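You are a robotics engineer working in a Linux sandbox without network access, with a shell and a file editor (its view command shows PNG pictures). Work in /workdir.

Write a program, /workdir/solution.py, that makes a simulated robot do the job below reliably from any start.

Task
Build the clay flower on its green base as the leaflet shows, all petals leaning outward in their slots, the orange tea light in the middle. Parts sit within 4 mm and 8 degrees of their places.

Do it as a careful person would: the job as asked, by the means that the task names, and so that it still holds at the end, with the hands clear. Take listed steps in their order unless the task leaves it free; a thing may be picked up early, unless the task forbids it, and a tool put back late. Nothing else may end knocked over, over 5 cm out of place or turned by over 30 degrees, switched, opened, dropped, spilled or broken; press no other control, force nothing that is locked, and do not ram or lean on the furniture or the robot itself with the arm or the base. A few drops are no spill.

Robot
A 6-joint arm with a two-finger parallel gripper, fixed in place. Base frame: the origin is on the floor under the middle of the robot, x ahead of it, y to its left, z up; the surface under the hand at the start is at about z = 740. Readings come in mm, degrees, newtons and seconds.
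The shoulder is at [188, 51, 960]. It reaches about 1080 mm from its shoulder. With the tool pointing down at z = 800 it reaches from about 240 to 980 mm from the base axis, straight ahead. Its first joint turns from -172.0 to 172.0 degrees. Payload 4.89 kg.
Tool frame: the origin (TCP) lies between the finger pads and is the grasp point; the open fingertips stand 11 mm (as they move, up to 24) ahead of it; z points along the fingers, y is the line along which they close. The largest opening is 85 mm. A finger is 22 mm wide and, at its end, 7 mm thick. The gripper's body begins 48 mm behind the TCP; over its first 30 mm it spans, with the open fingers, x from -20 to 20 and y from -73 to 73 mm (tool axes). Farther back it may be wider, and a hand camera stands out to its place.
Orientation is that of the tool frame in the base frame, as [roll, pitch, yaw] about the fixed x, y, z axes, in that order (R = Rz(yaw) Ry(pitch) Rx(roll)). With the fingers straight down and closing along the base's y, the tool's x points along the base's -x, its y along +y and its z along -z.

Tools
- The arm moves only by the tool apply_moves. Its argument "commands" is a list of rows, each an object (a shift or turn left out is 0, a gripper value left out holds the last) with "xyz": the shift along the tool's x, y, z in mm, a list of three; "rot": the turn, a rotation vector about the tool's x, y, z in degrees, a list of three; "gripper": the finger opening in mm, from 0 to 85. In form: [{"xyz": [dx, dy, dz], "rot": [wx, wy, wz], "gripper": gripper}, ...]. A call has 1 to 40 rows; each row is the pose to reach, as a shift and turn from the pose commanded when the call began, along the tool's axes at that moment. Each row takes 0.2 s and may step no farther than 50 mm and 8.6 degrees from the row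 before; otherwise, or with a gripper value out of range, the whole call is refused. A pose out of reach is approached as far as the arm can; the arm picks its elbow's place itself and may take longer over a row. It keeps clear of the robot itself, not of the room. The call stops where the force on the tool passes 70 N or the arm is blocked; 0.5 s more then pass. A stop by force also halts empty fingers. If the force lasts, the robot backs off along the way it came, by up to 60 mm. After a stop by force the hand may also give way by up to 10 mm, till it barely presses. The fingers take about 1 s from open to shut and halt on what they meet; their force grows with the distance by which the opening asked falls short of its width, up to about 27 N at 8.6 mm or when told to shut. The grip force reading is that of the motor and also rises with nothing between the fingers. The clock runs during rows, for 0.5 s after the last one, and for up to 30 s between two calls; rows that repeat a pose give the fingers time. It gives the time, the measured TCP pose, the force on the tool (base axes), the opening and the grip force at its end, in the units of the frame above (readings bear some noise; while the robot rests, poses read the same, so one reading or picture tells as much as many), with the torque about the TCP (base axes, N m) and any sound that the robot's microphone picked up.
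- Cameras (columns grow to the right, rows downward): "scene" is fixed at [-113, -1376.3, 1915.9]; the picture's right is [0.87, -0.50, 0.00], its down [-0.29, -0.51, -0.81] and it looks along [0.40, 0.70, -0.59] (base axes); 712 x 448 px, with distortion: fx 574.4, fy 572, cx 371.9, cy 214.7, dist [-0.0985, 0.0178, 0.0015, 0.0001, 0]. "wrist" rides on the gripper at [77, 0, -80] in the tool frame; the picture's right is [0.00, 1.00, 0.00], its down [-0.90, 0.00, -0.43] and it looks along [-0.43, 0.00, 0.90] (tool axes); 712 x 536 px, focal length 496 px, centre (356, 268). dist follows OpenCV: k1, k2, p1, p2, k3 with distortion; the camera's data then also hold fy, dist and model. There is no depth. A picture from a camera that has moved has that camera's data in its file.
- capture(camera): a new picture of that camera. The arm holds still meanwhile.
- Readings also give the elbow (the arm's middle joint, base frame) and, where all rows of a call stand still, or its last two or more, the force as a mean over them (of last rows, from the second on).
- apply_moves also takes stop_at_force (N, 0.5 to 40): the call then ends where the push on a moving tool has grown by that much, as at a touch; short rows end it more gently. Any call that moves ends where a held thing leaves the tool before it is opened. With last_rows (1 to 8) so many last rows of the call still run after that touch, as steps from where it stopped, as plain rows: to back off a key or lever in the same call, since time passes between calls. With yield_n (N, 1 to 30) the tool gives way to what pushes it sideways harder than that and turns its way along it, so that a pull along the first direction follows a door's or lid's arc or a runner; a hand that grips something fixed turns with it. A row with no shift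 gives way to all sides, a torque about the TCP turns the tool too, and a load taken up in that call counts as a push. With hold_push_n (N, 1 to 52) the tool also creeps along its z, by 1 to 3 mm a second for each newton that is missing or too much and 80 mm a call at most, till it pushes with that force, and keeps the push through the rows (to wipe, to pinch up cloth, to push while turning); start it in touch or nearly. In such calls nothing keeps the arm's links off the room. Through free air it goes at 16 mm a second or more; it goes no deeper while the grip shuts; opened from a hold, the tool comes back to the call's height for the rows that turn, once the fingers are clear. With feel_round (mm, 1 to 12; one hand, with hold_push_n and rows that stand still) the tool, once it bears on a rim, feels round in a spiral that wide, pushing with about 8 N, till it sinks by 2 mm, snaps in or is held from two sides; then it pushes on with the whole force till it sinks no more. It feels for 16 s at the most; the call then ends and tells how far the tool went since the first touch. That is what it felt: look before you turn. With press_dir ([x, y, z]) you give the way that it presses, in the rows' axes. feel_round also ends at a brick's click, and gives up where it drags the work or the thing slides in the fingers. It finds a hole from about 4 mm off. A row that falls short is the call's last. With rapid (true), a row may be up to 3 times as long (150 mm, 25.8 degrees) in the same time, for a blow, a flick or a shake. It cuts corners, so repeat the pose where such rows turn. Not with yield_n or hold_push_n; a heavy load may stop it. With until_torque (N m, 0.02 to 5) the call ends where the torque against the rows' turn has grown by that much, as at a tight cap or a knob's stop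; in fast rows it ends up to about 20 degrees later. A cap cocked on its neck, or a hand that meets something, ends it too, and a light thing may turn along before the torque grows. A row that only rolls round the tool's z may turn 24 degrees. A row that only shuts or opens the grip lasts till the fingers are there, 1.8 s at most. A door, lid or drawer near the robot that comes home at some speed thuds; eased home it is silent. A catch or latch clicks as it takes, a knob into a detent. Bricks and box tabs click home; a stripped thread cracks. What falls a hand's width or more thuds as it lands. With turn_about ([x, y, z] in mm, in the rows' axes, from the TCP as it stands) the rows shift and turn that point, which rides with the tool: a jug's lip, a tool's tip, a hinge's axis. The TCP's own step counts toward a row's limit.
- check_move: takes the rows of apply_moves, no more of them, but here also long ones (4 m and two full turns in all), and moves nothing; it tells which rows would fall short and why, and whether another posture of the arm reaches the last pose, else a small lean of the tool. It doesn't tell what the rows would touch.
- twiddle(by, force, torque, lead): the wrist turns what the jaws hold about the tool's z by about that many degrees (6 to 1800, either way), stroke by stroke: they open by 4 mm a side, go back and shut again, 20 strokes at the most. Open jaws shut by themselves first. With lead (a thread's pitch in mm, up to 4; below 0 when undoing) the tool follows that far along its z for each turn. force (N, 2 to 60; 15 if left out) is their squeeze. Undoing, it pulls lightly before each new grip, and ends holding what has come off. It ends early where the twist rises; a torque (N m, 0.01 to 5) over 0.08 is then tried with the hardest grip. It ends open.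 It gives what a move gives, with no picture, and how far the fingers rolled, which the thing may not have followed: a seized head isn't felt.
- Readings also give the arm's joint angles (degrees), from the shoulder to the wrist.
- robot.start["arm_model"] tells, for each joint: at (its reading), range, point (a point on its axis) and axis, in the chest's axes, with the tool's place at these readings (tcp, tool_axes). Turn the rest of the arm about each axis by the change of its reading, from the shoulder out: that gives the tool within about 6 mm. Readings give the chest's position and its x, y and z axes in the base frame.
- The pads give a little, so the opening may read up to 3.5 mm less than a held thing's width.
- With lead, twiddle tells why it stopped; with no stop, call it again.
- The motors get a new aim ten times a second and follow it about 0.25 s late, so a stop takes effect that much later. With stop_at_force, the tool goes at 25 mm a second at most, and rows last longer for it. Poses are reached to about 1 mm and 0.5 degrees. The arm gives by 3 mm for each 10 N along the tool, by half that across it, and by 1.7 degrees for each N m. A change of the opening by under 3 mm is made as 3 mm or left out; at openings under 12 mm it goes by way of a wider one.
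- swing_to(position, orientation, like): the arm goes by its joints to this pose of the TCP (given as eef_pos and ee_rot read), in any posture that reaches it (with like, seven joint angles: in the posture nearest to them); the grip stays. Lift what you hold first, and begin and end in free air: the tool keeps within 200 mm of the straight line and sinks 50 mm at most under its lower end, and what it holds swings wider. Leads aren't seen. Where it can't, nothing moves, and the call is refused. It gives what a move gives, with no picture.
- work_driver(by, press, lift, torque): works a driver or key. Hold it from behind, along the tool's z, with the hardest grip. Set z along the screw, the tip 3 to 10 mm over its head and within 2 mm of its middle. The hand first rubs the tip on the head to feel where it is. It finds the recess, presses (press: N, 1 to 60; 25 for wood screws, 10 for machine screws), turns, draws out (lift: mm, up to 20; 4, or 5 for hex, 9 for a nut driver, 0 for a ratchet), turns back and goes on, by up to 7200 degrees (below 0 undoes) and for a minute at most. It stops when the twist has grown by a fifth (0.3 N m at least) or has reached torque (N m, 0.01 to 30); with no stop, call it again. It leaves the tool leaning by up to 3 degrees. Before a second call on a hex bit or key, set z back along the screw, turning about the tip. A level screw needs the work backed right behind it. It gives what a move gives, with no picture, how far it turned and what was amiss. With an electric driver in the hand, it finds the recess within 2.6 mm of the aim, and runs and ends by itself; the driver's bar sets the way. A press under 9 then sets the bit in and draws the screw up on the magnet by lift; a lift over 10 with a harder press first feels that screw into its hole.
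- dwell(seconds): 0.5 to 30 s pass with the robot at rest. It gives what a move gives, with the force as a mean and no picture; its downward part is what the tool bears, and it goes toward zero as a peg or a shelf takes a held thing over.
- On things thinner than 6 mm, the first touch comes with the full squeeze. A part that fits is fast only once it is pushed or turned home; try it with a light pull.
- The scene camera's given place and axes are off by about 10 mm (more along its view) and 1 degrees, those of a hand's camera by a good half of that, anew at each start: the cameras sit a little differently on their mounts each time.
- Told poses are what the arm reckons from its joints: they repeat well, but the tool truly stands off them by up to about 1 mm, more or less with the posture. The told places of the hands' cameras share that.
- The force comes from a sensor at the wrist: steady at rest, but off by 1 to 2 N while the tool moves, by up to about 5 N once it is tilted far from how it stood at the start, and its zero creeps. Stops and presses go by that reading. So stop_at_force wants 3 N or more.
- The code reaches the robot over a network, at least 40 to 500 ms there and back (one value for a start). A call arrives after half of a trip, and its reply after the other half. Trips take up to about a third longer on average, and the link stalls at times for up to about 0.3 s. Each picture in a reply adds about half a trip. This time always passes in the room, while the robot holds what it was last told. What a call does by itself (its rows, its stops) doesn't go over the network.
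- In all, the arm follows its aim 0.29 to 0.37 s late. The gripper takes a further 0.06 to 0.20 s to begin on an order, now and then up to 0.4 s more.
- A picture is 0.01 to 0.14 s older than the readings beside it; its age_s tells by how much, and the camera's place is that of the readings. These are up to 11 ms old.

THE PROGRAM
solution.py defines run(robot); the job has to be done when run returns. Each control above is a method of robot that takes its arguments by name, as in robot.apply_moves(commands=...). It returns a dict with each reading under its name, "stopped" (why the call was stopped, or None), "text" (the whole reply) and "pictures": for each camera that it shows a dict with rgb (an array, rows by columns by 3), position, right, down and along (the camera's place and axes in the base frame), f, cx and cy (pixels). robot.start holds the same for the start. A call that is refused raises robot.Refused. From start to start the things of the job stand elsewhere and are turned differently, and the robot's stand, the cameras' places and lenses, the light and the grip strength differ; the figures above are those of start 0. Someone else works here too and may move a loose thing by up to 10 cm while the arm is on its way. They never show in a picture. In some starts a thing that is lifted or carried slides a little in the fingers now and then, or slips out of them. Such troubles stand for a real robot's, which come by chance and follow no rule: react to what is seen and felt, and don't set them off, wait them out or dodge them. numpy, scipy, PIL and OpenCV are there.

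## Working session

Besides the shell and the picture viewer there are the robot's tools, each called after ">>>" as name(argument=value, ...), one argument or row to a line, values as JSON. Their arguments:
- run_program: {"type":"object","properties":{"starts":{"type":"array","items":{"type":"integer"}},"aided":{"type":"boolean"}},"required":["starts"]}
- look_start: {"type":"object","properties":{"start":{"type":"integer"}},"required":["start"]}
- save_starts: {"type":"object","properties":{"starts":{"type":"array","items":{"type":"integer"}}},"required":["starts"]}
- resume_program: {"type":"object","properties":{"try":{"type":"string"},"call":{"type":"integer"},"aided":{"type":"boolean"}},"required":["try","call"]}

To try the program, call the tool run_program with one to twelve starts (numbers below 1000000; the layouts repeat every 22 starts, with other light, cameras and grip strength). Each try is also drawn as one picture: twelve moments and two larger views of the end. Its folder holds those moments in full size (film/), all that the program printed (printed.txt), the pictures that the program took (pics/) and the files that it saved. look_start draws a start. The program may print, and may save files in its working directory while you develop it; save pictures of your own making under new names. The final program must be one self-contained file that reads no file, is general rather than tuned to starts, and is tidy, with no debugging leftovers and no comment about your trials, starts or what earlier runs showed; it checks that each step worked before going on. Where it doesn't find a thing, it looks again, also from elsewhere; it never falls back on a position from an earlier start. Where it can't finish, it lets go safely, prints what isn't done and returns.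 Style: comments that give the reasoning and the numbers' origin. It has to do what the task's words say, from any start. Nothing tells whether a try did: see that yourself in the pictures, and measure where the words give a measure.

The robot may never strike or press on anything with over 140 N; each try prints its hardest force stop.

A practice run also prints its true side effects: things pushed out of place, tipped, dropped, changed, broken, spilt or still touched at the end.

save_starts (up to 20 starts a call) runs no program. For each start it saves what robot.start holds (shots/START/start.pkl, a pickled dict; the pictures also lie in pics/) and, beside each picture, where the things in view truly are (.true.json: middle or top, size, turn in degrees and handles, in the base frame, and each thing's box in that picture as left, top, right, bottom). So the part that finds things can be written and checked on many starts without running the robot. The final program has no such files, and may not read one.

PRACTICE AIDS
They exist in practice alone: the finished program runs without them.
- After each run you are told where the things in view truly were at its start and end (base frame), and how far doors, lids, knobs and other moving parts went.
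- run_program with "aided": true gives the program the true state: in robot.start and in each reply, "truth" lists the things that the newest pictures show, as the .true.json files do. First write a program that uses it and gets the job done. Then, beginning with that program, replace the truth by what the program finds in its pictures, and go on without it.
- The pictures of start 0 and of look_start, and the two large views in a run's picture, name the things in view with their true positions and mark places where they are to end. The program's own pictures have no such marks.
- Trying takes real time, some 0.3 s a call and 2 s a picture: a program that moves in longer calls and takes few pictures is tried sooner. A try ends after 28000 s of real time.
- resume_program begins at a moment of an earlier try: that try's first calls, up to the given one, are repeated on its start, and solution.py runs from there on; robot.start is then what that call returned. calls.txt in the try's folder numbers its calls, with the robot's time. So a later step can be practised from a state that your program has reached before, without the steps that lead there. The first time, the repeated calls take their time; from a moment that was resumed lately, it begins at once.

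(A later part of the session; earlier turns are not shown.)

View /workdir/tmp/sheet_scene0.png

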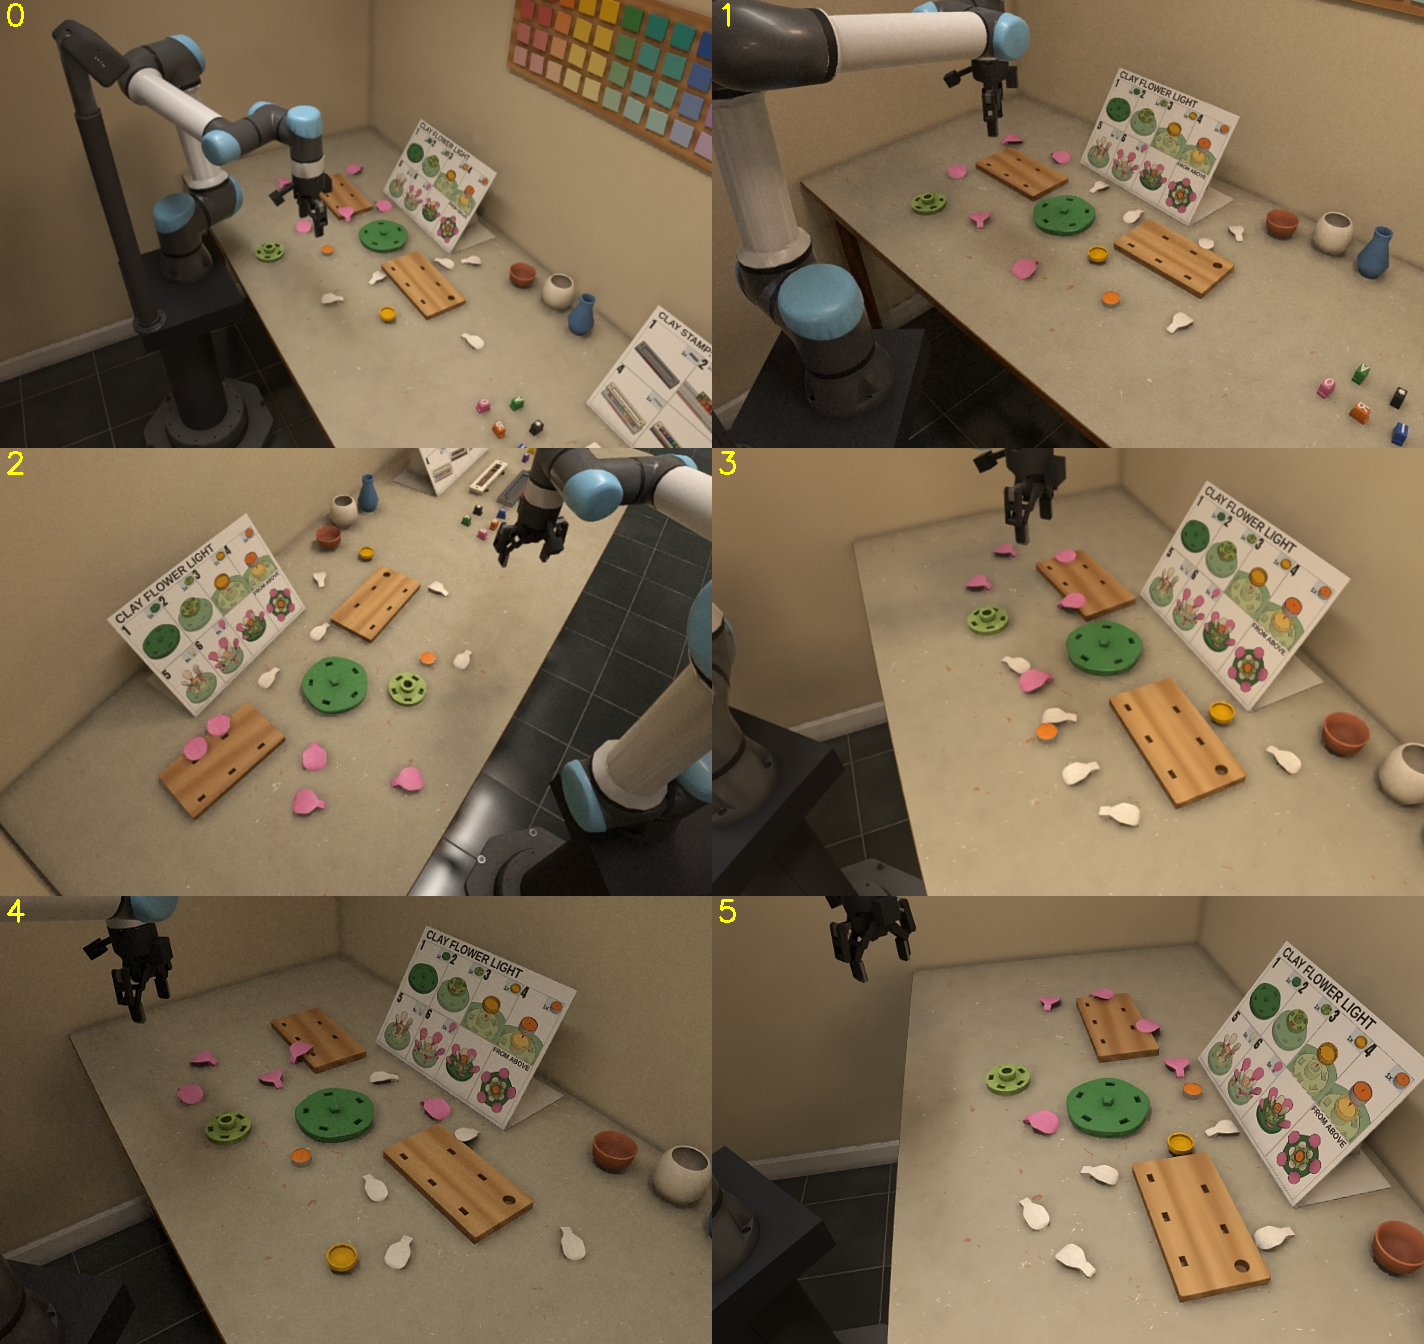

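View /workdir/tmp/sheet_wrist0.png

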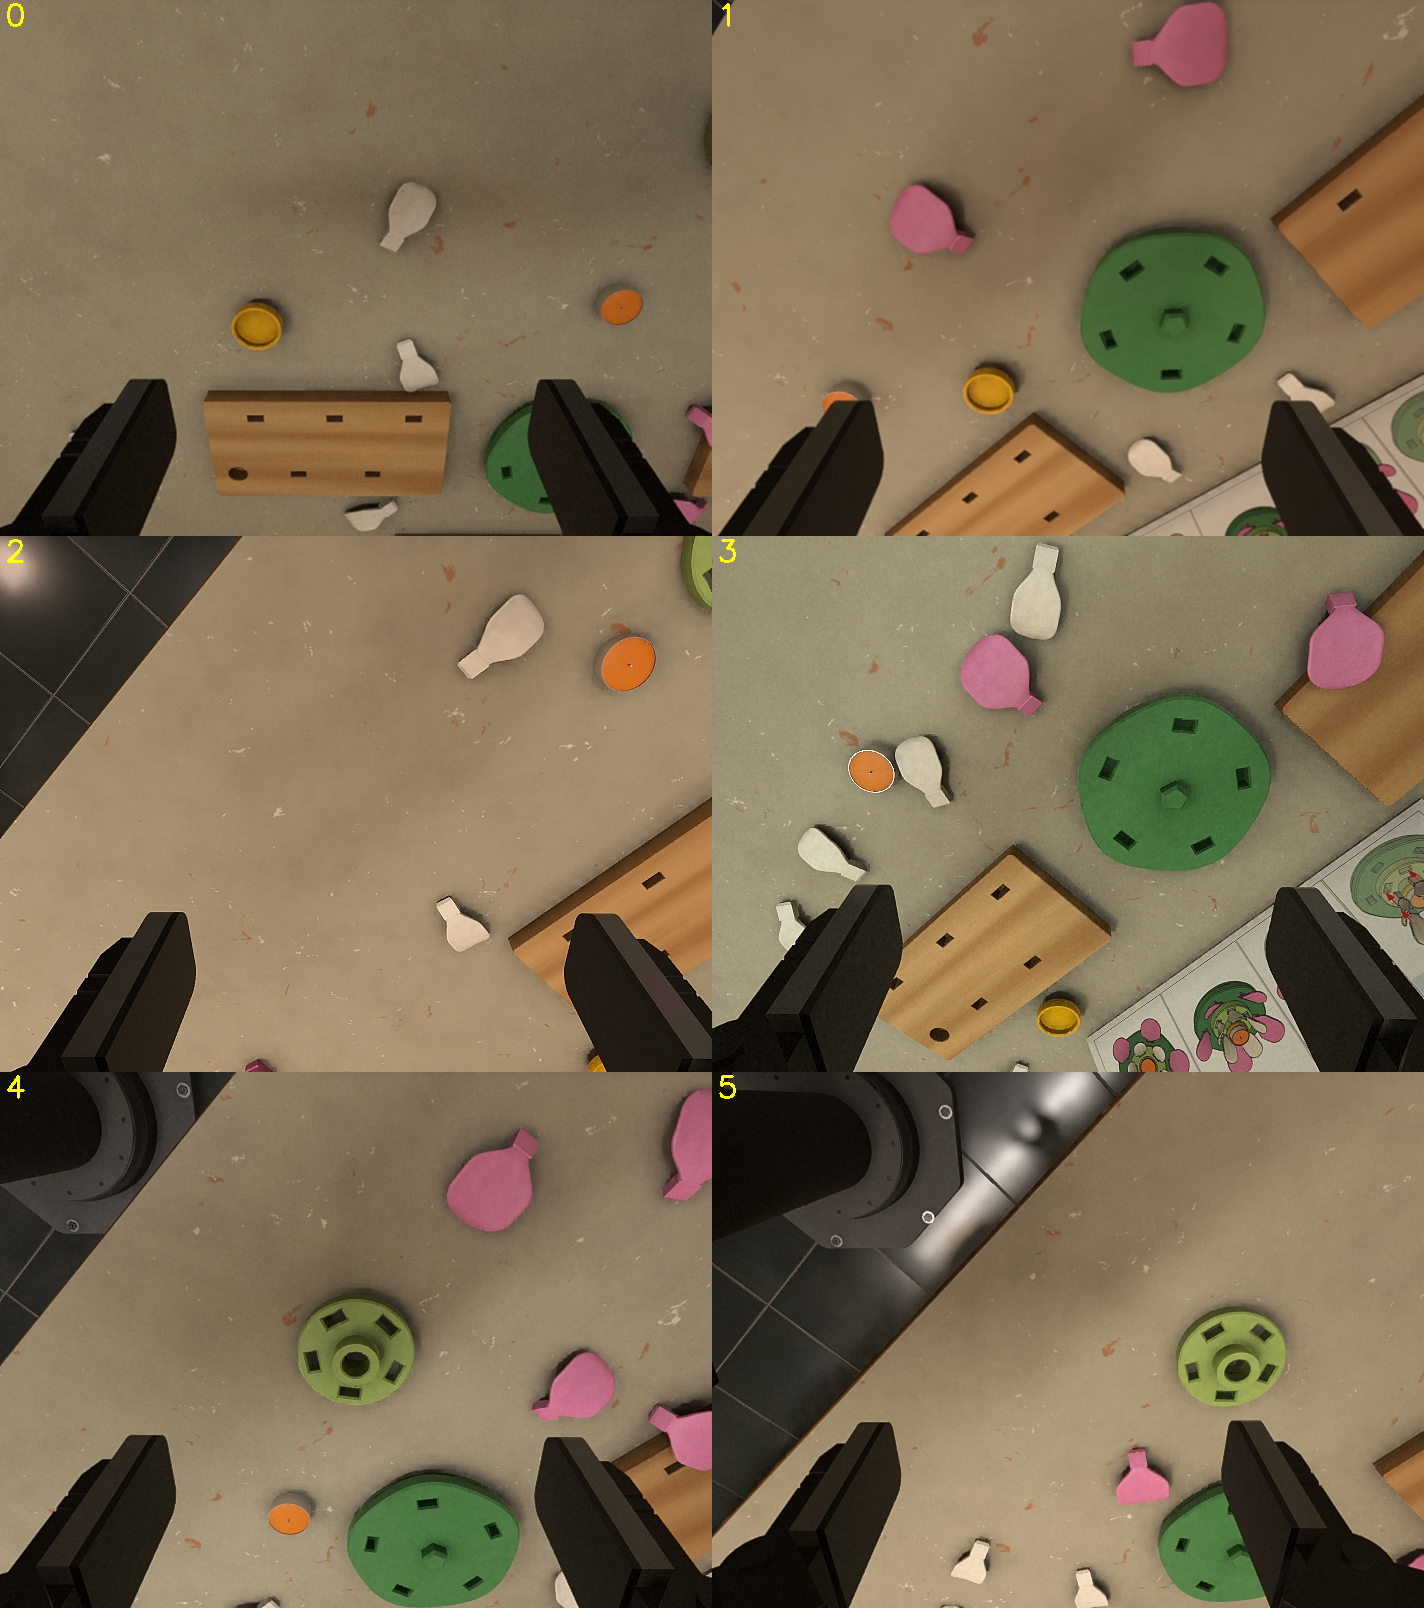

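View /workdir/tmp/sheet_scene2.png

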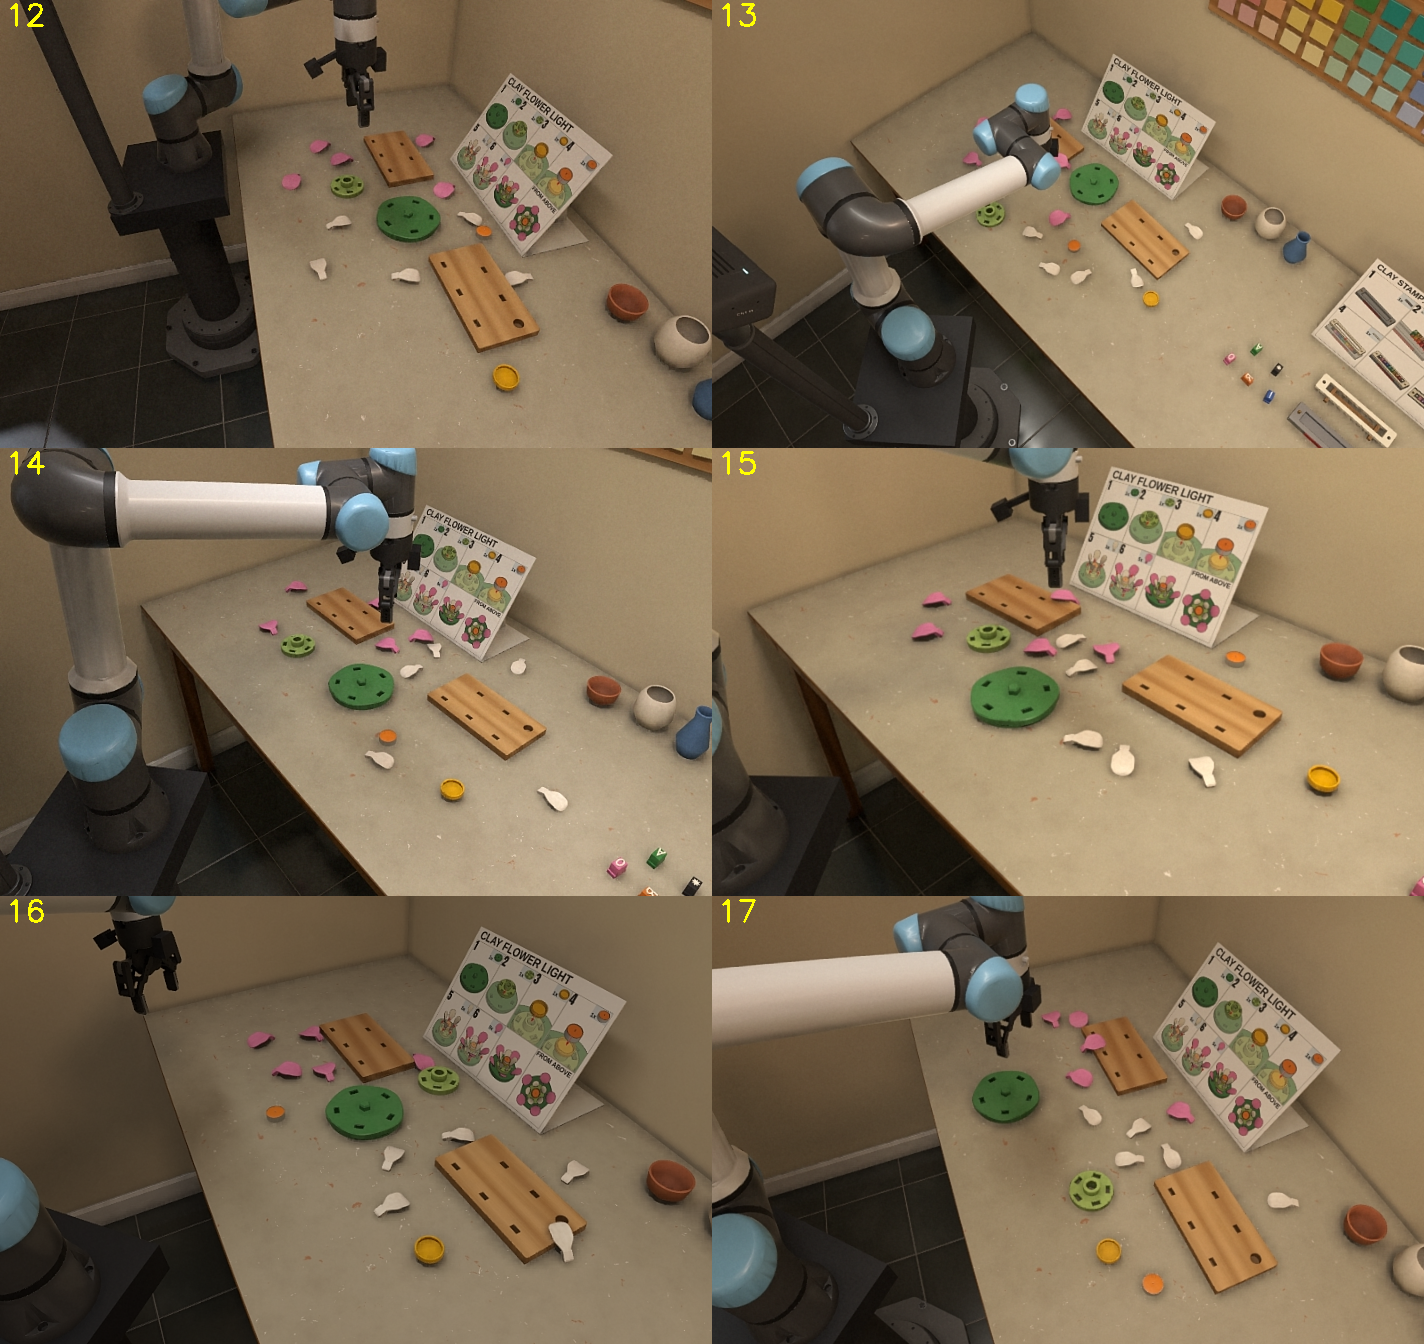

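```bash
cd /workdir; python3 - <<'E'
import json
for s in [22,23,15,3]:
    for cam in ['scene','wrist']:
        for t in json.load(open(f'shots/{s}/pics/000_{cam}.true.json'))['things']:
            if 'petal' not in t['name'] or 'board' in t['name'] or s==22 and cam=='scene': print(s,cam,t)
E
```

```text
22 scene {'name': 'clay flower base', 'centre': [678.0, -95.0, 756.0], 'size': [161.0, 158.0, 33.0], 'yaw': 122.0, 'tilt': 0, 'foot_top_z': [740.0, 773.0], 'box': [360, 156, 442, 211]}
22 scene {'name': 'clay petal ring', 'centre': [322.0, 12.0, 755.0], 'size': [91.0, 91.0, 31.0], 'yaw': 112.0, 'tilt': 0, 'foot_top_z': [740.0, 771.0], 'box': [187, 195, 236, 232]}
22 scene {'name': 'clay candle seat', 'centre': [506.0, -411.0, 751.0], 'size': [47.0, 47.0, 22.0], 'yaw': 147.0, 'tilt': 0, 'foot_top_z': [740.0, 762.0], 'box': [400, 311, 433, 339]}
22 scene {'name': 'orange tea light', 'centre': [486.0, -71.0, 747.0], 'size': [38.0, 38.0, 15.0], 'yaw': -178.0, 'tilt': 0, 'foot_top_z': [740.0, 755.0], 'box': [298, 200, 318, 218]}
22 scene {'name': 'large clay petal', 'centre': [521.0, 373.0, 743.0], 'size': [52.0, 47.0, 53.0], 'yaw': -50.0, 'tilt': 51, 'foot_top_z': [708.0, 778.0], 'box': [234, 96, 258, 113]}
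22 scene {'name': 'large clay petal', 'centre': [627.0, 70.0, 754.0], 'size': [52.0, 47.0, 53.0], 'yaw': -15.0, 'tilt': 36, 'foot_top_z': [718.0, 790.0], 'box': [326, 136, 352, 161]}
22 scene {'name': 'large clay petal', 'centre': [804.0, 331.0, 743.0], 'size': [52.0, 47.0, 53.0], 'yaw': 99.0, 'tilt': 51, 'foot_top_z': [708.0, 778.0], 'box': [341, 75, 360, 90]}
22 scene {'name': 'large clay petal', 'centre': [477.0, 87.0, 743.0], 'size': [52.0, 47.0, 53.0], 'yaw': 141.0, 'tilt': 51, 'foot_top_z': [708.0, 778.0], 'box': [257, 159, 284, 181]}
22 scene {'name': 'large clay petal', 'centre': [768.0, 67.0, 743.0], 'size': [52.0, 47.0, 53.0], 'yaw': -175.0, 'tilt': 51, 'foot_top_z': [708.0, 778.0], 'box': [385, 126, 412, 144]}
22 scene {'name': 'small clay petal', 'centre': [860.0, -334.0, 744.0], 'size': [36.0, 26.0, 61.0], 'yaw': -116.0, 'tilt': 72, 'foot_top_z': [722.0, 766.0], 'box': [535, 214, 570, 229]}
22 scene {'name': 'small clay petal', 'centre': [778.0, -299.0, 744.0], 'size': [36.0, 26.0, 61.0], 'yaw': -151.0, 'tilt': 72, 'foot_top_z': [722.0, 766.0], 'box': [489, 218, 525, 238]}
22 scene {'name': 'small clay petal', 'centre': [560.0, -259.0, 744.0], 'size': [36.0, 26.0, 61.0], 'yaw': -68.0, 'tilt': 72, 'foot_top_z': [722.0, 766.0], 'box': [380, 242, 410, 270]}
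22 scene {'name': 'small clay petal', 'centre': [658.0, -600.0, 744.0], 'size': [36.0, 26.0, 61.0], 'yaw': -163.0, 'tilt': 72, 'foot_top_z': [722.0, 766.0], 'box': [555, 360, 601, 396]}
22 scene {'name': 'small clay petal', 'centre': [402.0, -276.0, 744.0], 'size': [36.0, 26.0, 61.0], 'yaw': 64.0, 'tilt': 72, 'foot_top_z': [722.0, 766.0], 'box': [295, 287, 336, 306]}
22 scene {'name': 'small petal drying board', 'centre': [663.0, -348.0, 750.0], 'size': [255.0, 137.0, 20.0], 'yaw': -90.0, 'tilt': 0, 'foot_top_z': [740.0, 760.0], 'box': [400, 207, 556, 336]}
22 scene {'name': 'flower leaflet', 'centre': [917.0, -59.0, 873.0], 'size': [420.0, 193.0, 265.0], 'yaw': -90.0, 'tilt': 0, 'foot_top_z': [740.0, 1005.0], 'box': [405, -6, 605, 212]}
22 wrist {'name': 'clay flower base', 'centre': [678.0, -95.0, 756.0], 'size': [161.0, 158.0, 33.0], 'yaw': 122.0, 'tilt': 0, 'foot_top_z': [740.0, 773.0], 'box': [389, 189, 592, 372]}
22 wrist {'name': 'clay candle seat', 'centre': [506.0, -411.0, 751.0], 'size': [47.0, 47.0, 22.0], 'yaw': 147.0, 'tilt': 0, 'foot_top_z': [740.0, 762.0], 'box': [0, 15, 70, 95]}
22 wrist {'name': 'orange tea light', 'centre': [486.0, -71.0, 747.0], 'size': [38.0, 38.0, 15.0], 'yaw': -178.0, 'tilt': 0, 'foot_top_z': [740.0, 755.0], 'box': [525, 0, 594, 50]}
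22 wrist {'name': 'small petal drying board', 'centre': [663.0, -348.0, 750.0], 'size': [255.0, 137.0, 20.0], 'yaw': -90.0, 'tilt': 0, 'foot_top_z': [740.0, 760.0], 'box': [0, 182, 336, 349]}
22 wrist {'name': 'flower leaflet', 'centre': [917.0, -59.0, 873.0], 'size': [420.0, 193.0, 265.0], 'yaw': -90.0, 'tilt': 0, 'foot_top_z': [740.0, 1005.0], 'box': [278, 410, 712, 536]}
23 scene {'name': 'clay flower base', 'centre': [422.0, 567.0, 756.0], 'size': [161.0, 158.0, 33.0], 'yaw': 129.0, 'tilt': 0, 'foot_top_z': [740.0, 773.0], 'box': [319, 204, 372, 256]}
23 scene {'name': 'clay candle seat', 'centre': [504.0, 403.0, 751.0], 'size': [47.0, 47.0, 22.0], 'yaw': -72.0, 'tilt': 0, 'foot_top_z': [740.0, 762.0], 'box': [391, 195, 406, 210]}
23 scene {'name': 'orange tea light', 'centre': [526.0, 258.0, 747.0], 'size': [38.0, 38.0, 15.0], 'yaw': -55.0, 'tilt': 0, 'foot_top_z': [740.0, 755.0], 'box': [436, 188, 450, 201]}
23 scene {'name': 'small petal drying board', 'centre': [679.0, 400.0, 750.0], 'size': [255.0, 137.0, 20.0], 'yaw': -45.0, 'tilt': 0, 'foot_top_z': [740.0, 760.0], 'box': [353, 113, 417, 193]}
23 scene {'name': 'flower leaflet', 'centre': [675.0, 746.0, 873.0], 'size': [420.0, 193.0, 265.0], 'yaw': -50.0, 'tilt': 0, 'foot_top_z': [740.0, 1005.0], 'box': [192, 60, 356, 222]}
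23 wrist {'name': 'clay flower base', 'centre': [422.0, 567.0, 756.0], 'size': [161.0, 158.0, 33.0], 'yaw': 129.0, 'tilt': 0, 'foot_top_z': [740.0, 773.0], 'box': [549, 0, 712, 160]}
23 wrist {'name': 'clay candle seat', 'centre': [504.0, 403.0, 751.0], 'size': [47.0, 47.0, 22.0], 'yaw': -72.0, 'tilt': 0, 'foot_top_z': [740.0, 762.0], 'box': [363, 119, 439, 197]}
23 wrist {'name': 'orange tea light', 'centre': [526.0, 258.0, 747.0], 'size': [38.0, 38.0, 15.0], 'yaw': -55.0, 'tilt': 0, 'foot_top_z': [740.0, 755.0], 'box': [149, 159, 213, 220]}
23 wrist {'name': 'small petal drying board', 'centre': [679.0, 400.0, 750.0], 'size': [255.0, 137.0, 20.0], 'yaw': -45.0, 'tilt': 0, 'foot_top_z': [740.0, 760.0], 'box': [222, 209, 576, 505]}
23 wrist {'name': 'flower leaflet', 'centre': [675.0, 746.0, 873.0], 'size': [420.0, 193.0, 265.0], 'yaw': -50.0, 'tilt': 0, 'foot_top_z': [740.0, 1005.0], 'box': [585, 319, 712, 536]}
15 scene {'name': 'clay flower base', 'centre': [382.0, 379.0, 756.0], 'size': [161.0, 158.0, 33.0], 'yaw': 137.0, 'tilt': 0, 'foot_top_z': [740.0, 773.0], 'box': [259, 218, 348, 281]}
15 scene {'name': 'clay candle seat', 'centre': [872.0, 167.0, 751.0], 'size': [47.0, 47.0, 22.0], 'yaw': 133.0, 'tilt': 0, 'foot_top_z': [740.0, 762.0], 'box': [594, 317, 629, 344]}
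15 scene {'name': 'orange tea light', 'centre': [807.0, 500.0, 747.0], 'size': [38.0, 38.0, 15.0], 'yaw': -136.0, 'tilt': 0, 'foot_top_z': [740.0, 755.0], 'box': [513, 203, 534, 220]}
15 scene {'name': 'small petal drying board', 'centre': [715.0, 365.0, 750.0], 'size': [255.0, 137.0, 20.0], 'yaw': -45.0, 'tilt': 0, 'foot_top_z': [740.0, 760.0], 'box': [409, 207, 571, 312]}
15 scene {'name': 'large petal drying board', 'centre': [361.0, 735.0, 750.0], 'size': [255.0, 137.0, 20.0], 'yaw': -43.0, 'tilt': 0, 'foot_top_z': [740.0, 760.0], 'box': [253, 126, 369, 189]}
15 wrist {'name': 'clay flower base', 'centre': [382.0, 379.0, 756.0], 'size': [161.0, 158.0, 33.0], 'yaw': 137.0, 'tilt': 0, 'foot_top_z': [740.0, 773.0], 'box': [154, 0, 444, 153]}
15 wrist {'name': 'clay candle seat', 'centre': [872.0, 167.0, 751.0], 'size': [47.0, 47.0, 22.0], 'yaw': 133.0, 'tilt': 0, 'foot_top_z': [740.0, 762.0]}
15 wrist {'name': 'orange tea light', 'centre': [807.0, 500.0, 747.0], 'size': [38.0, 38.0, 15.0], 'yaw': -136.0, 'tilt': 0, 'foot_top_z': [740.0, 755.0], 'box': [427, 492, 470, 533]}
15 wrist {'name': 'small petal drying board', 'centre': [715.0, 365.0, 750.0], 'size': [255.0, 137.0, 20.0], 'yaw': -45.0, 'tilt': 0, 'foot_top_z': [740.0, 760.0], 'box': [146, 297, 465, 536]}
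15 wrist {'name': 'large petal drying board', 'centre': [361.0, 735.0, 750.0], 'size': [255.0, 137.0, 20.0], 'yaw': -43.0, 'tilt': 0, 'foot_top_z': [740.0, 760.0], 'box': [662, 6, 712, 120]}
3 scene {'name': 'clay flower base', 'centre': [482.0, 581.0, 756.0], 'size': [161.0, 158.0, 33.0], 'yaw': -130.0, 'tilt': 0, 'foot_top_z': [740.0, 773.0], 'box': [354, 173, 431, 228]}
3 scene {'name': 'clay candle seat', 'centre': [749.0, 484.0, 751.0], 'size': [47.0, 47.0, 22.0], 'yaw': -40.0, 'tilt': 0, 'foot_top_z': [740.0, 762.0], 'box': [497, 254, 523, 276]}
3 scene {'name': 'orange tea light', 'centre': [465.0, 328.0, 747.0], 'size': [38.0, 38.0, 15.0], 'yaw': 54.0, 'tilt': 0, 'foot_top_z': [740.0, 755.0], 'box': [324, 274, 346, 297]}
3 scene {'name': 'large petal drying board', 'centre': [351.0, 791.0, 750.0], 'size': [255.0, 137.0, 20.0], 'yaw': -38.0, 'tilt': 0, 'foot_top_z': [740.0, 760.0], 'box': [324, 101, 424, 175]}
3 scene {'name': 'small petal drying board', 'centre': [679.0, 400.0, 750.0], 'size': [255.0, 137.0, 20.0], 'yaw': -45.0, 'tilt': 0, 'foot_top_z': [740.0, 760.0], 'box': [397, 230, 535, 362]}
3 wrist {'name': 'clay flower base', 'centre': [482.0, 581.0, 756.0], 'size': [161.0, 158.0, 33.0], 'yaw': -130.0, 'tilt': 0, 'foot_top_z': [740.0, 773.0], 'box': [366, 157, 559, 335]}
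3 wrist {'name': 'clay candle seat', 'centre': [749.0, 484.0, 751.0], 'size': [47.0, 47.0, 22.0], 'yaw': -40.0, 'tilt': 0, 'foot_top_z': [740.0, 762.0], 'box': [325, 463, 368, 501]}
3 wrist {'name': 'orange tea light', 'centre': [465.0, 328.0, 747.0], 'size': [38.0, 38.0, 15.0], 'yaw': 54.0, 'tilt': 0, 'foot_top_z': [740.0, 755.0], 'box': [136, 209, 188, 257]}
3 wrist {'name': 'large petal drying board', 'centre': [351.0, 791.0, 750.0], 'size': [255.0, 137.0, 20.0], 'yaw': -38.0, 'tilt': 0, 'foot_top_z': [740.0, 760.0], 'box': [562, 14, 712, 270]}
3 wrist {'name': 'small petal drying board', 'centre': [679.0, 400.0, 750.0], 'size': [255.0, 137.0, 20.0], 'yaw': -45.0, 'tilt': 0, 'foot_top_z': [740.0, 760.0], 'box': [165, 308, 400, 524]}
```

```bash
cd /workdir; mkdir -p dev; cat > dev/lib0.py <<'E'
import numpy as np, cv2, pickle, time
from scipy.spatial.transform import Rotation as Rot
CAM_P=np.array([77.,0,-80]); 
_a=np.radians(25.5)
CAM_R=np.array([[0,1,0],[-np.cos(_a),0,-np.sin(_a)],[-np.sin(_a),0,np.cos(_a)]]).T
def unit(v): v=np.asarray(v,float); return v/np.linalg.norm(v)
def Rz(d): return Rot.from_euler('z',d,degrees=True).as_matrix()
def Ry(d): return Rot.from_euler('y',d,degrees=True).as_matrix()
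def Rx(d): return Rot.from_euler('x',d,degrees=True).as_matrix()
DOWN=np.diag([-1.,1,-1])
class Arm:
    def __init__(s,robot):
        s.r=robot; s.last=robot.start; s.p,s.R=s.meas(); s.log=[]
    def meas(s):
        return np.array(s.last['eef_pos'],float),Rot.from_euler('xyz',s.last['ee_rot'],degrees=True).as_matrix()
    def rows(s,p,R,step=45,ang=8,grip=None,p0=None,R0=None):
        p0=s.p if p0 is None else p0; R0=s.R if R0 is None else R0
        rv=Rot.from_matrix(R0.T@R).as_rotvec(degrees=True)
        n=max(1,int(np.ceil(max(np.linalg.norm(p-p0)/step,np.linalg.norm(rv)/ang))))
        return [(p0+(p-p0)*k/n,R0@Rot.from_rotvec(rv*k/n,degrees=True).as_matrix()) for k in range(1,n+1)]
    def send(s,poses,grip=None,**kw):
        for i in range(0,len(poses),40):
            c=[]
            for p,R in poses[i:i+40]:
                d={'xyz':(s.R.T@(p-s.p)).tolist(),'rot':Rot.from_matrix(s.R.T@R).as_rotvec(degrees=True).tolist()}
                if grip is not None: d['gripper']=float(grip)
                c.append(d)
            s.last=s.r.apply_moves(commands=c,**kw)
            s.p,s.R=p,R
            mp,mR=s.meas()
            if s.last['stopped'] or np.linalg.norm(mp-p)>5:
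                print('STOP',s.last['text']); s.p,s.R=mp,mR; return False
        return True
    def go(s,p,R=None,grip=None,step=45,ang=8,**kw):
        return s.send(s.rows(np.array(p,float),s.R if R is None else R,step,ang),grip,**kw)
    def shot(s,tag='',cam='wrist'):
        r=s.r.capture(camera=cam); pic=r['pictures'][cam]
        s.log.append(dict(tag=tag,pic=pic,pos=s.last['eef_pos'],rot=s.last['ee_rot'],cmd=(s.p,s.R),truth=r.get('truth'),grip=s.last['gripper_width']))
        return pic
    def save(s): pickle.dump(s.log,open('log.pkl','wb'))
def look_pose(target,dist,az,el_from_vertical,px=(356,200),roll=0):
    # camera looks along azimuth az, tilted from straight down; target appears at pixel px
    R=Rz(az)@Ry(-(el_from_vertical-25.5))@DOWN
    R=R@Rot.from_rotvec(CAM_R[:,2]*np.radians(roll)).as_matrix()
    ray=unit([(px[0]-356)/495.8,(px[1]-268)/495.8,1])
    cp=np.array(target,float)-dist*(R@CAM_R@ray)
    return cp-R@CAM_P,R
E
cat > dev/e1.py <<'E'
def run(robot):
    a=Arm(robot)
    print(robot.start.keys()); print(robot.start.get('truth'))
    for y,z,x in [(-59,873,900),(-160,800,860),(50,800,860),(-160,910,920),(50,910,920)]:
        p,R=look_pose((x,y,z),400 if y==-59 else 230,0,60,px=(356,220))
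        a.go(p,R); print(a.last['text'],a.last.keys(),a.last['pictures'].keys(), p)
        a.shot('leaf')
    a.go([500,-95,1000],DOWN)
    for az,el in [(0,0),(0,45)]:
        p,R=look_pose((678,-95,760),220,az,el)
        a.go(p,R); print(p,a.meas()[0]); a.shot('base')
    a.go([500,-95,1000],DOWN)
    for tgt in [(477,87,750),(402,-276,750),(506,-411,750)]:
      for az,el in [(0,0),(0,45)]:
        p,R=look_pose(tgt,190,az,el)
        a.go(p+[0,0,60],R); a.go(p,R); print(p,a.meas()[0]); a.shot('p')
        a.go(p+[0,0,60],R)
    a.save()
E
cat dev/lib0.py dev/e1.py > solution.py
```

```text
(no output)
```

>>> run_program(
  starts=[0],
  aided=true,
)

```text
start 0: the program ran to its end; ended at 50 s after 40 calls; force stops 0; side effects: none; picture: runs/004_start0/film.png
truly, at the start (base frame, mm): clay flower base middle [678.0, -95.0, 756.0], turned 122.0 degrees; clay petal ring middle [322.0, 12.0, 755.0], turned 112.0 degrees; clay candle seat middle [506.0, -411.0, 751.0], turned 147.0 degrees; orange tea light middle [486.0, -71.0, 747.0], turned -178.0 degrees; large clay petal middle [521.0, 373.0, 743.0], turned -50.0 degrees; large clay petal middle [627.0, 70.0, 754.0], turned -15.0 degrees; large clay petal middle [804.0, 331.0, 743.0], turned 99.0 degrees; large clay petal middle [477.0, 87.0, 743.0], turned 141.0 degrees; large clay petal middle [768.0, 67.0, 743.0], turned -175.0 degrees; small clay petal middle [860.0, -334.0, 744.0], turned -116.0 degrees; small clay petal middle [778.0, -299.0, 744.0], turned -151.0 degrees; small clay petal middle [560.0, -259.0, 744.0], turned -68.0 degrees; small clay petal middle [658.0, -600.0, 744.0], turned -163.0 degrees; small clay petal middle [402.0, -276.0, 744.0], turned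 64.0 degrees
truly, at the end (base frame, mm): clay flower base middle [678.0, -95.0, 756.0], turned 122.0 degrees; clay petal ring middle [322.0, 12.0, 755.0], turned 112.0 degrees; clay candle seat middle [506.0, -411.0, 751.0], turned 147.0 degrees; orange tea light middle [486.0, -71.0, 747.0], turned -178.0 degrees; large clay petal middle [521.0, 373.0, 743.0], turned -50.0 degrees; large clay petal middle [804.0, 331.0, 743.0], turned 99.0 degrees; large clay petal middle [768.0, 67.0, 743.0], turned -175.0 degrees; small clay petal middle [860.0, -334.0, 744.0], turned -116.0 degrees; small clay petal middle [778.0, -299.0, 744.0], turned -151.0 degrees; small clay petal middle [560.0, -259.0, 744.0], turned -68.0 degrees; small clay petal middle [658.0, -600.0, 744.0], turned -163.0 degrees; small clay petal middle [402.0, -276.0, 744.0], turned 64.0 degrees; small petal drying board middle [663.0, -348.0, 750.0], turned -90.0 degrees; letter block middle [550.0, -785.0, 756.0], turned -99.0 degrees
0.06, 0.08, 0.03]
gripper_width: 85.3
grip_force: 0.1
joint angles: [-8.3, 29.5, 0.0, 105.1, 168.8, 85.4, -6.7]
elbow: [267.8, -23.0, 1330.0]
joints allow a turn about the tool's z of: [180.0, -160.0]
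chest position: [-0.1, -0.0, 960.0]
chest axes: [[1.0, 0.0001, 0.0], [-0.0001, 1.0, 0.0], [0.0, 0.0, 1.0]] dict_keys(['stopped', 'text', 't', 'eef_pos', 'ee_rot', 'force', 'ft_torque', 'gripper_width', 'grip_force', 'joint angles', 'elbow', "joints allow a turn about the tool's z of", 'chest position', 'chest axes', 'truth', 'pictures']) dict_keys([]) [781.59303564  50.         911.34209188]
t: 9.9
eef_pos: [841.8, -158.5, 1021.4]
ee_rot: [179.8, 34.5, 179.8]
force: [0.0, -0.3, 1.1]
ft_torque: [0.0, 0.08, 0.03]
gripper_width: 85.3
grip_force: 0.1
joint angles: [-25.5, 29.4, 0.0, 85.1, 146.2, 75.8, -21.3]
elbow: [251.0, -83.0, 1330.1]
joints allow a turn about the tool's z of: [190.0, -150.0]
chest position: [-0.1, -0.1, 960.0]
chest axes: [[1.0, 0.0, 0.0], [0.0, 1.0, 0.0], [0.0, 0.0, 1.0]] dict_keys(['stopped', 'text', 't', 'eef_pos', 'ee_rot', 'force', 'ft_torque', 'gripper_width', 'grip_force', 'joint angles', 'elbow', "joints allow a turn about the tool's z of", 'chest position', 'chest axes', 'truth', 'pictures']) dict_keys([]) [ 841.59303564 -160.         1021.34209188]
t: 12.7
eef_pos: [841.2, 49.5, 1021.2]
ee_rot: [179.8, 34.5, 179.8]
force: [0.2, -0.8, 1.8]
ft_torque: [0.06, 0.16, 0.07]
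gripper_width: 85.3
grip_force: 0.1
joint angles: [-7.6, 27.6, 0.0, 88.4, 150.2, 85.6, -6.1]
elbow: [256.2, -19.0, 1337.1]
joints allow a turn about the tool's z of: [180.0, -160.0]
chest position: [-0.1, -0.1, 960.0]
chest axes: [[1.0, 0.0, 0.0], [0.0, 1.0, 0.0], [0.0, 0.0, 1.0]] dict_keys(['stopped', 'text', 't', 'eef_pos', 'ee_rot', 'force', 'ft_torque', 'gripper_width', 'grip_force', 'joint angles', 'elbow', "joints allow a turn about the tool's z of", 'chest position', 'chest axes', 'truth', 'pictures']) dict_keys([]) [ 841.59303564   50.         1021.34209188]
[742.95178638 -95.         872.60338842] [742.3 -94.9 872.1]
[644.30522906 -95.         885.55046813] [644.  -94.4 886. ]
[537.87538539  87.         832.88162947] [537.7  87.7 832.2]
[461.43923558  87.         851.65156005] [461.   87.7 851.9]
[ 462.87538539 -276.          832.88162947] [ 463.  -275.8  832.2]
[ 386.43923558 -276.          851.65156005] [ 386.8 -275.5  851. ]
[ 566.87538539 -411.          832.88162947] [ 567.2 -410.3  832.3]
[ 490.43923558 -411.          851.65156005] [ 491.4 -410.4  851.6]
```

```bash
cd /workdir; ls runs/004_start0 runs/004_start0/pics | head -60; head -c 1500 runs/004_start0/printed.txt; head -5 runs/004_start0/calls.txt; python3 - <<'E'
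import pickle,cv2,numpy as np
L=pickle.load(open('runs/004_start0/log.pkl','rb'))
im=[l['pic']['rgb'][::-1,::-1,::-1] for l in L]
cv2.imwrite('tmp/a.png',np.vstack([np.hstack([im[4],im[3]]),np.hstack([im[2],im[1]])]))
cv2.imwrite('tmp/b.png',np.vstack([np.hstack([i[150:500,100:612] for i in im[5:13:2]]),np.hstack([i[150:500,100:612] for i in im[6:13:2]])]))
cv2.imwrite('tmp/c.png',im[0])
E
```

```text
runs/004_start0:
calls.txt
film
film.png
log.pkl
pics
printed.txt
solution.py

runs/004_start0/pics:
000_scene.json
000_scene.png
000_wrist.json
000_wrist.png
002_wrist.json
002_wrist.png
004_wrist.json
004_wrist.png
007_wrist.json
007_wrist.png
009_wrist.json
009_wrist.png
012_wrist.json
012_wrist.png
015_wrist.json
015_wrist.png
018_wrist.json
018_wrist.png
023_wrist.json
023_wrist.png
028_wrist.json
028_wrist.png
033_wrist.json
033_wrist.png
037_wrist.json
037_wrist.png
042_wrist.json
042_wrist.png
047_wrist.json
047_wrist.png
dict_keys(['stopped', 'text', 't', 'eef_pos', 'ee_rot', 'force', 'ft_torque', 'gripper_width', 'grip_force', 'joint angles', 'elbow', 'chest position', 'chest axes', 'truth', 'pictures', 'arm_model'])
[{'name': 'clay flower base', 'centre': [678.0, -95.0, 756.0], 'size': [161.0, 158.0, 33.0], 'yaw': 122.0, 'tilt': 0, 'foot_top_z': [740.0, 773.0]}, {'name': 'clay petal ring', 'centre': [322.0, 12.0, 755.0], 'size': [91.0, 91.0, 31.0], 'yaw': 112.0, 'tilt': 0, 'foot_top_z': [740.0, 771.0]}, {'name': 'clay candle seat', 'centre': [506.0, -411.0, 751.0], 'size': [47.0, 47.0, 22.0], 'yaw': 147.0, 'tilt': 0, 'foot_top_z': [740.0, 762.0]}, {'name': 'orange tea light', 'centre': [486.0, -71.0, 747.0], 'size': [38.0, 38.0, 15.0], 'yaw': -178.0, 'tilt': 0, 'foot_top_z': [740.0, 755.0]}, {'name': 'large clay petal', 'centre': [521.0, 373.0, 743.0], 'size': [52.0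, 47.0, 53.0], 'yaw': -50.0, 'tilt': 51, 'foot_top_z': [708.0, 778.0]}, {'name': 'large clay petal', 'centre': [627.0, 70.0, 754.0], 'size': [52.0, 47.0, 53.0], 'yaw': -15.0, 'tilt': 36, 'foot_top_z': [718.0, 790.0]}, {'name': 'large clay petal', 'centre': [804.0, 331.0, 743.0], 'size': [52.0, 47.0, 53.0], 'yaw': 99.0, 'tilt': 51, 'foot_top_z': [708.0, 778.0]}, {'name': 'large clay petal', 'centre': [477.0, 87.0, 743.0], 'size': [52.0, 47.0, 53.0], 'yaw': 141.0, 'tilt': 51, 'foot_top_z': [708.0, 778.0]}, {'name': 'large clay petal', 'centre': [768.0, 67.0, 743.0], 'size': [52.0, 47.0, 53.0], 'yaw': -175.0, 'tilt': 51, 'foot_top_z1 2.9 s apply_moves
2 3.0 s capture
3 4.8 s apply_moves
4 5.0 s capture
5 6.8 s apply_moves
```

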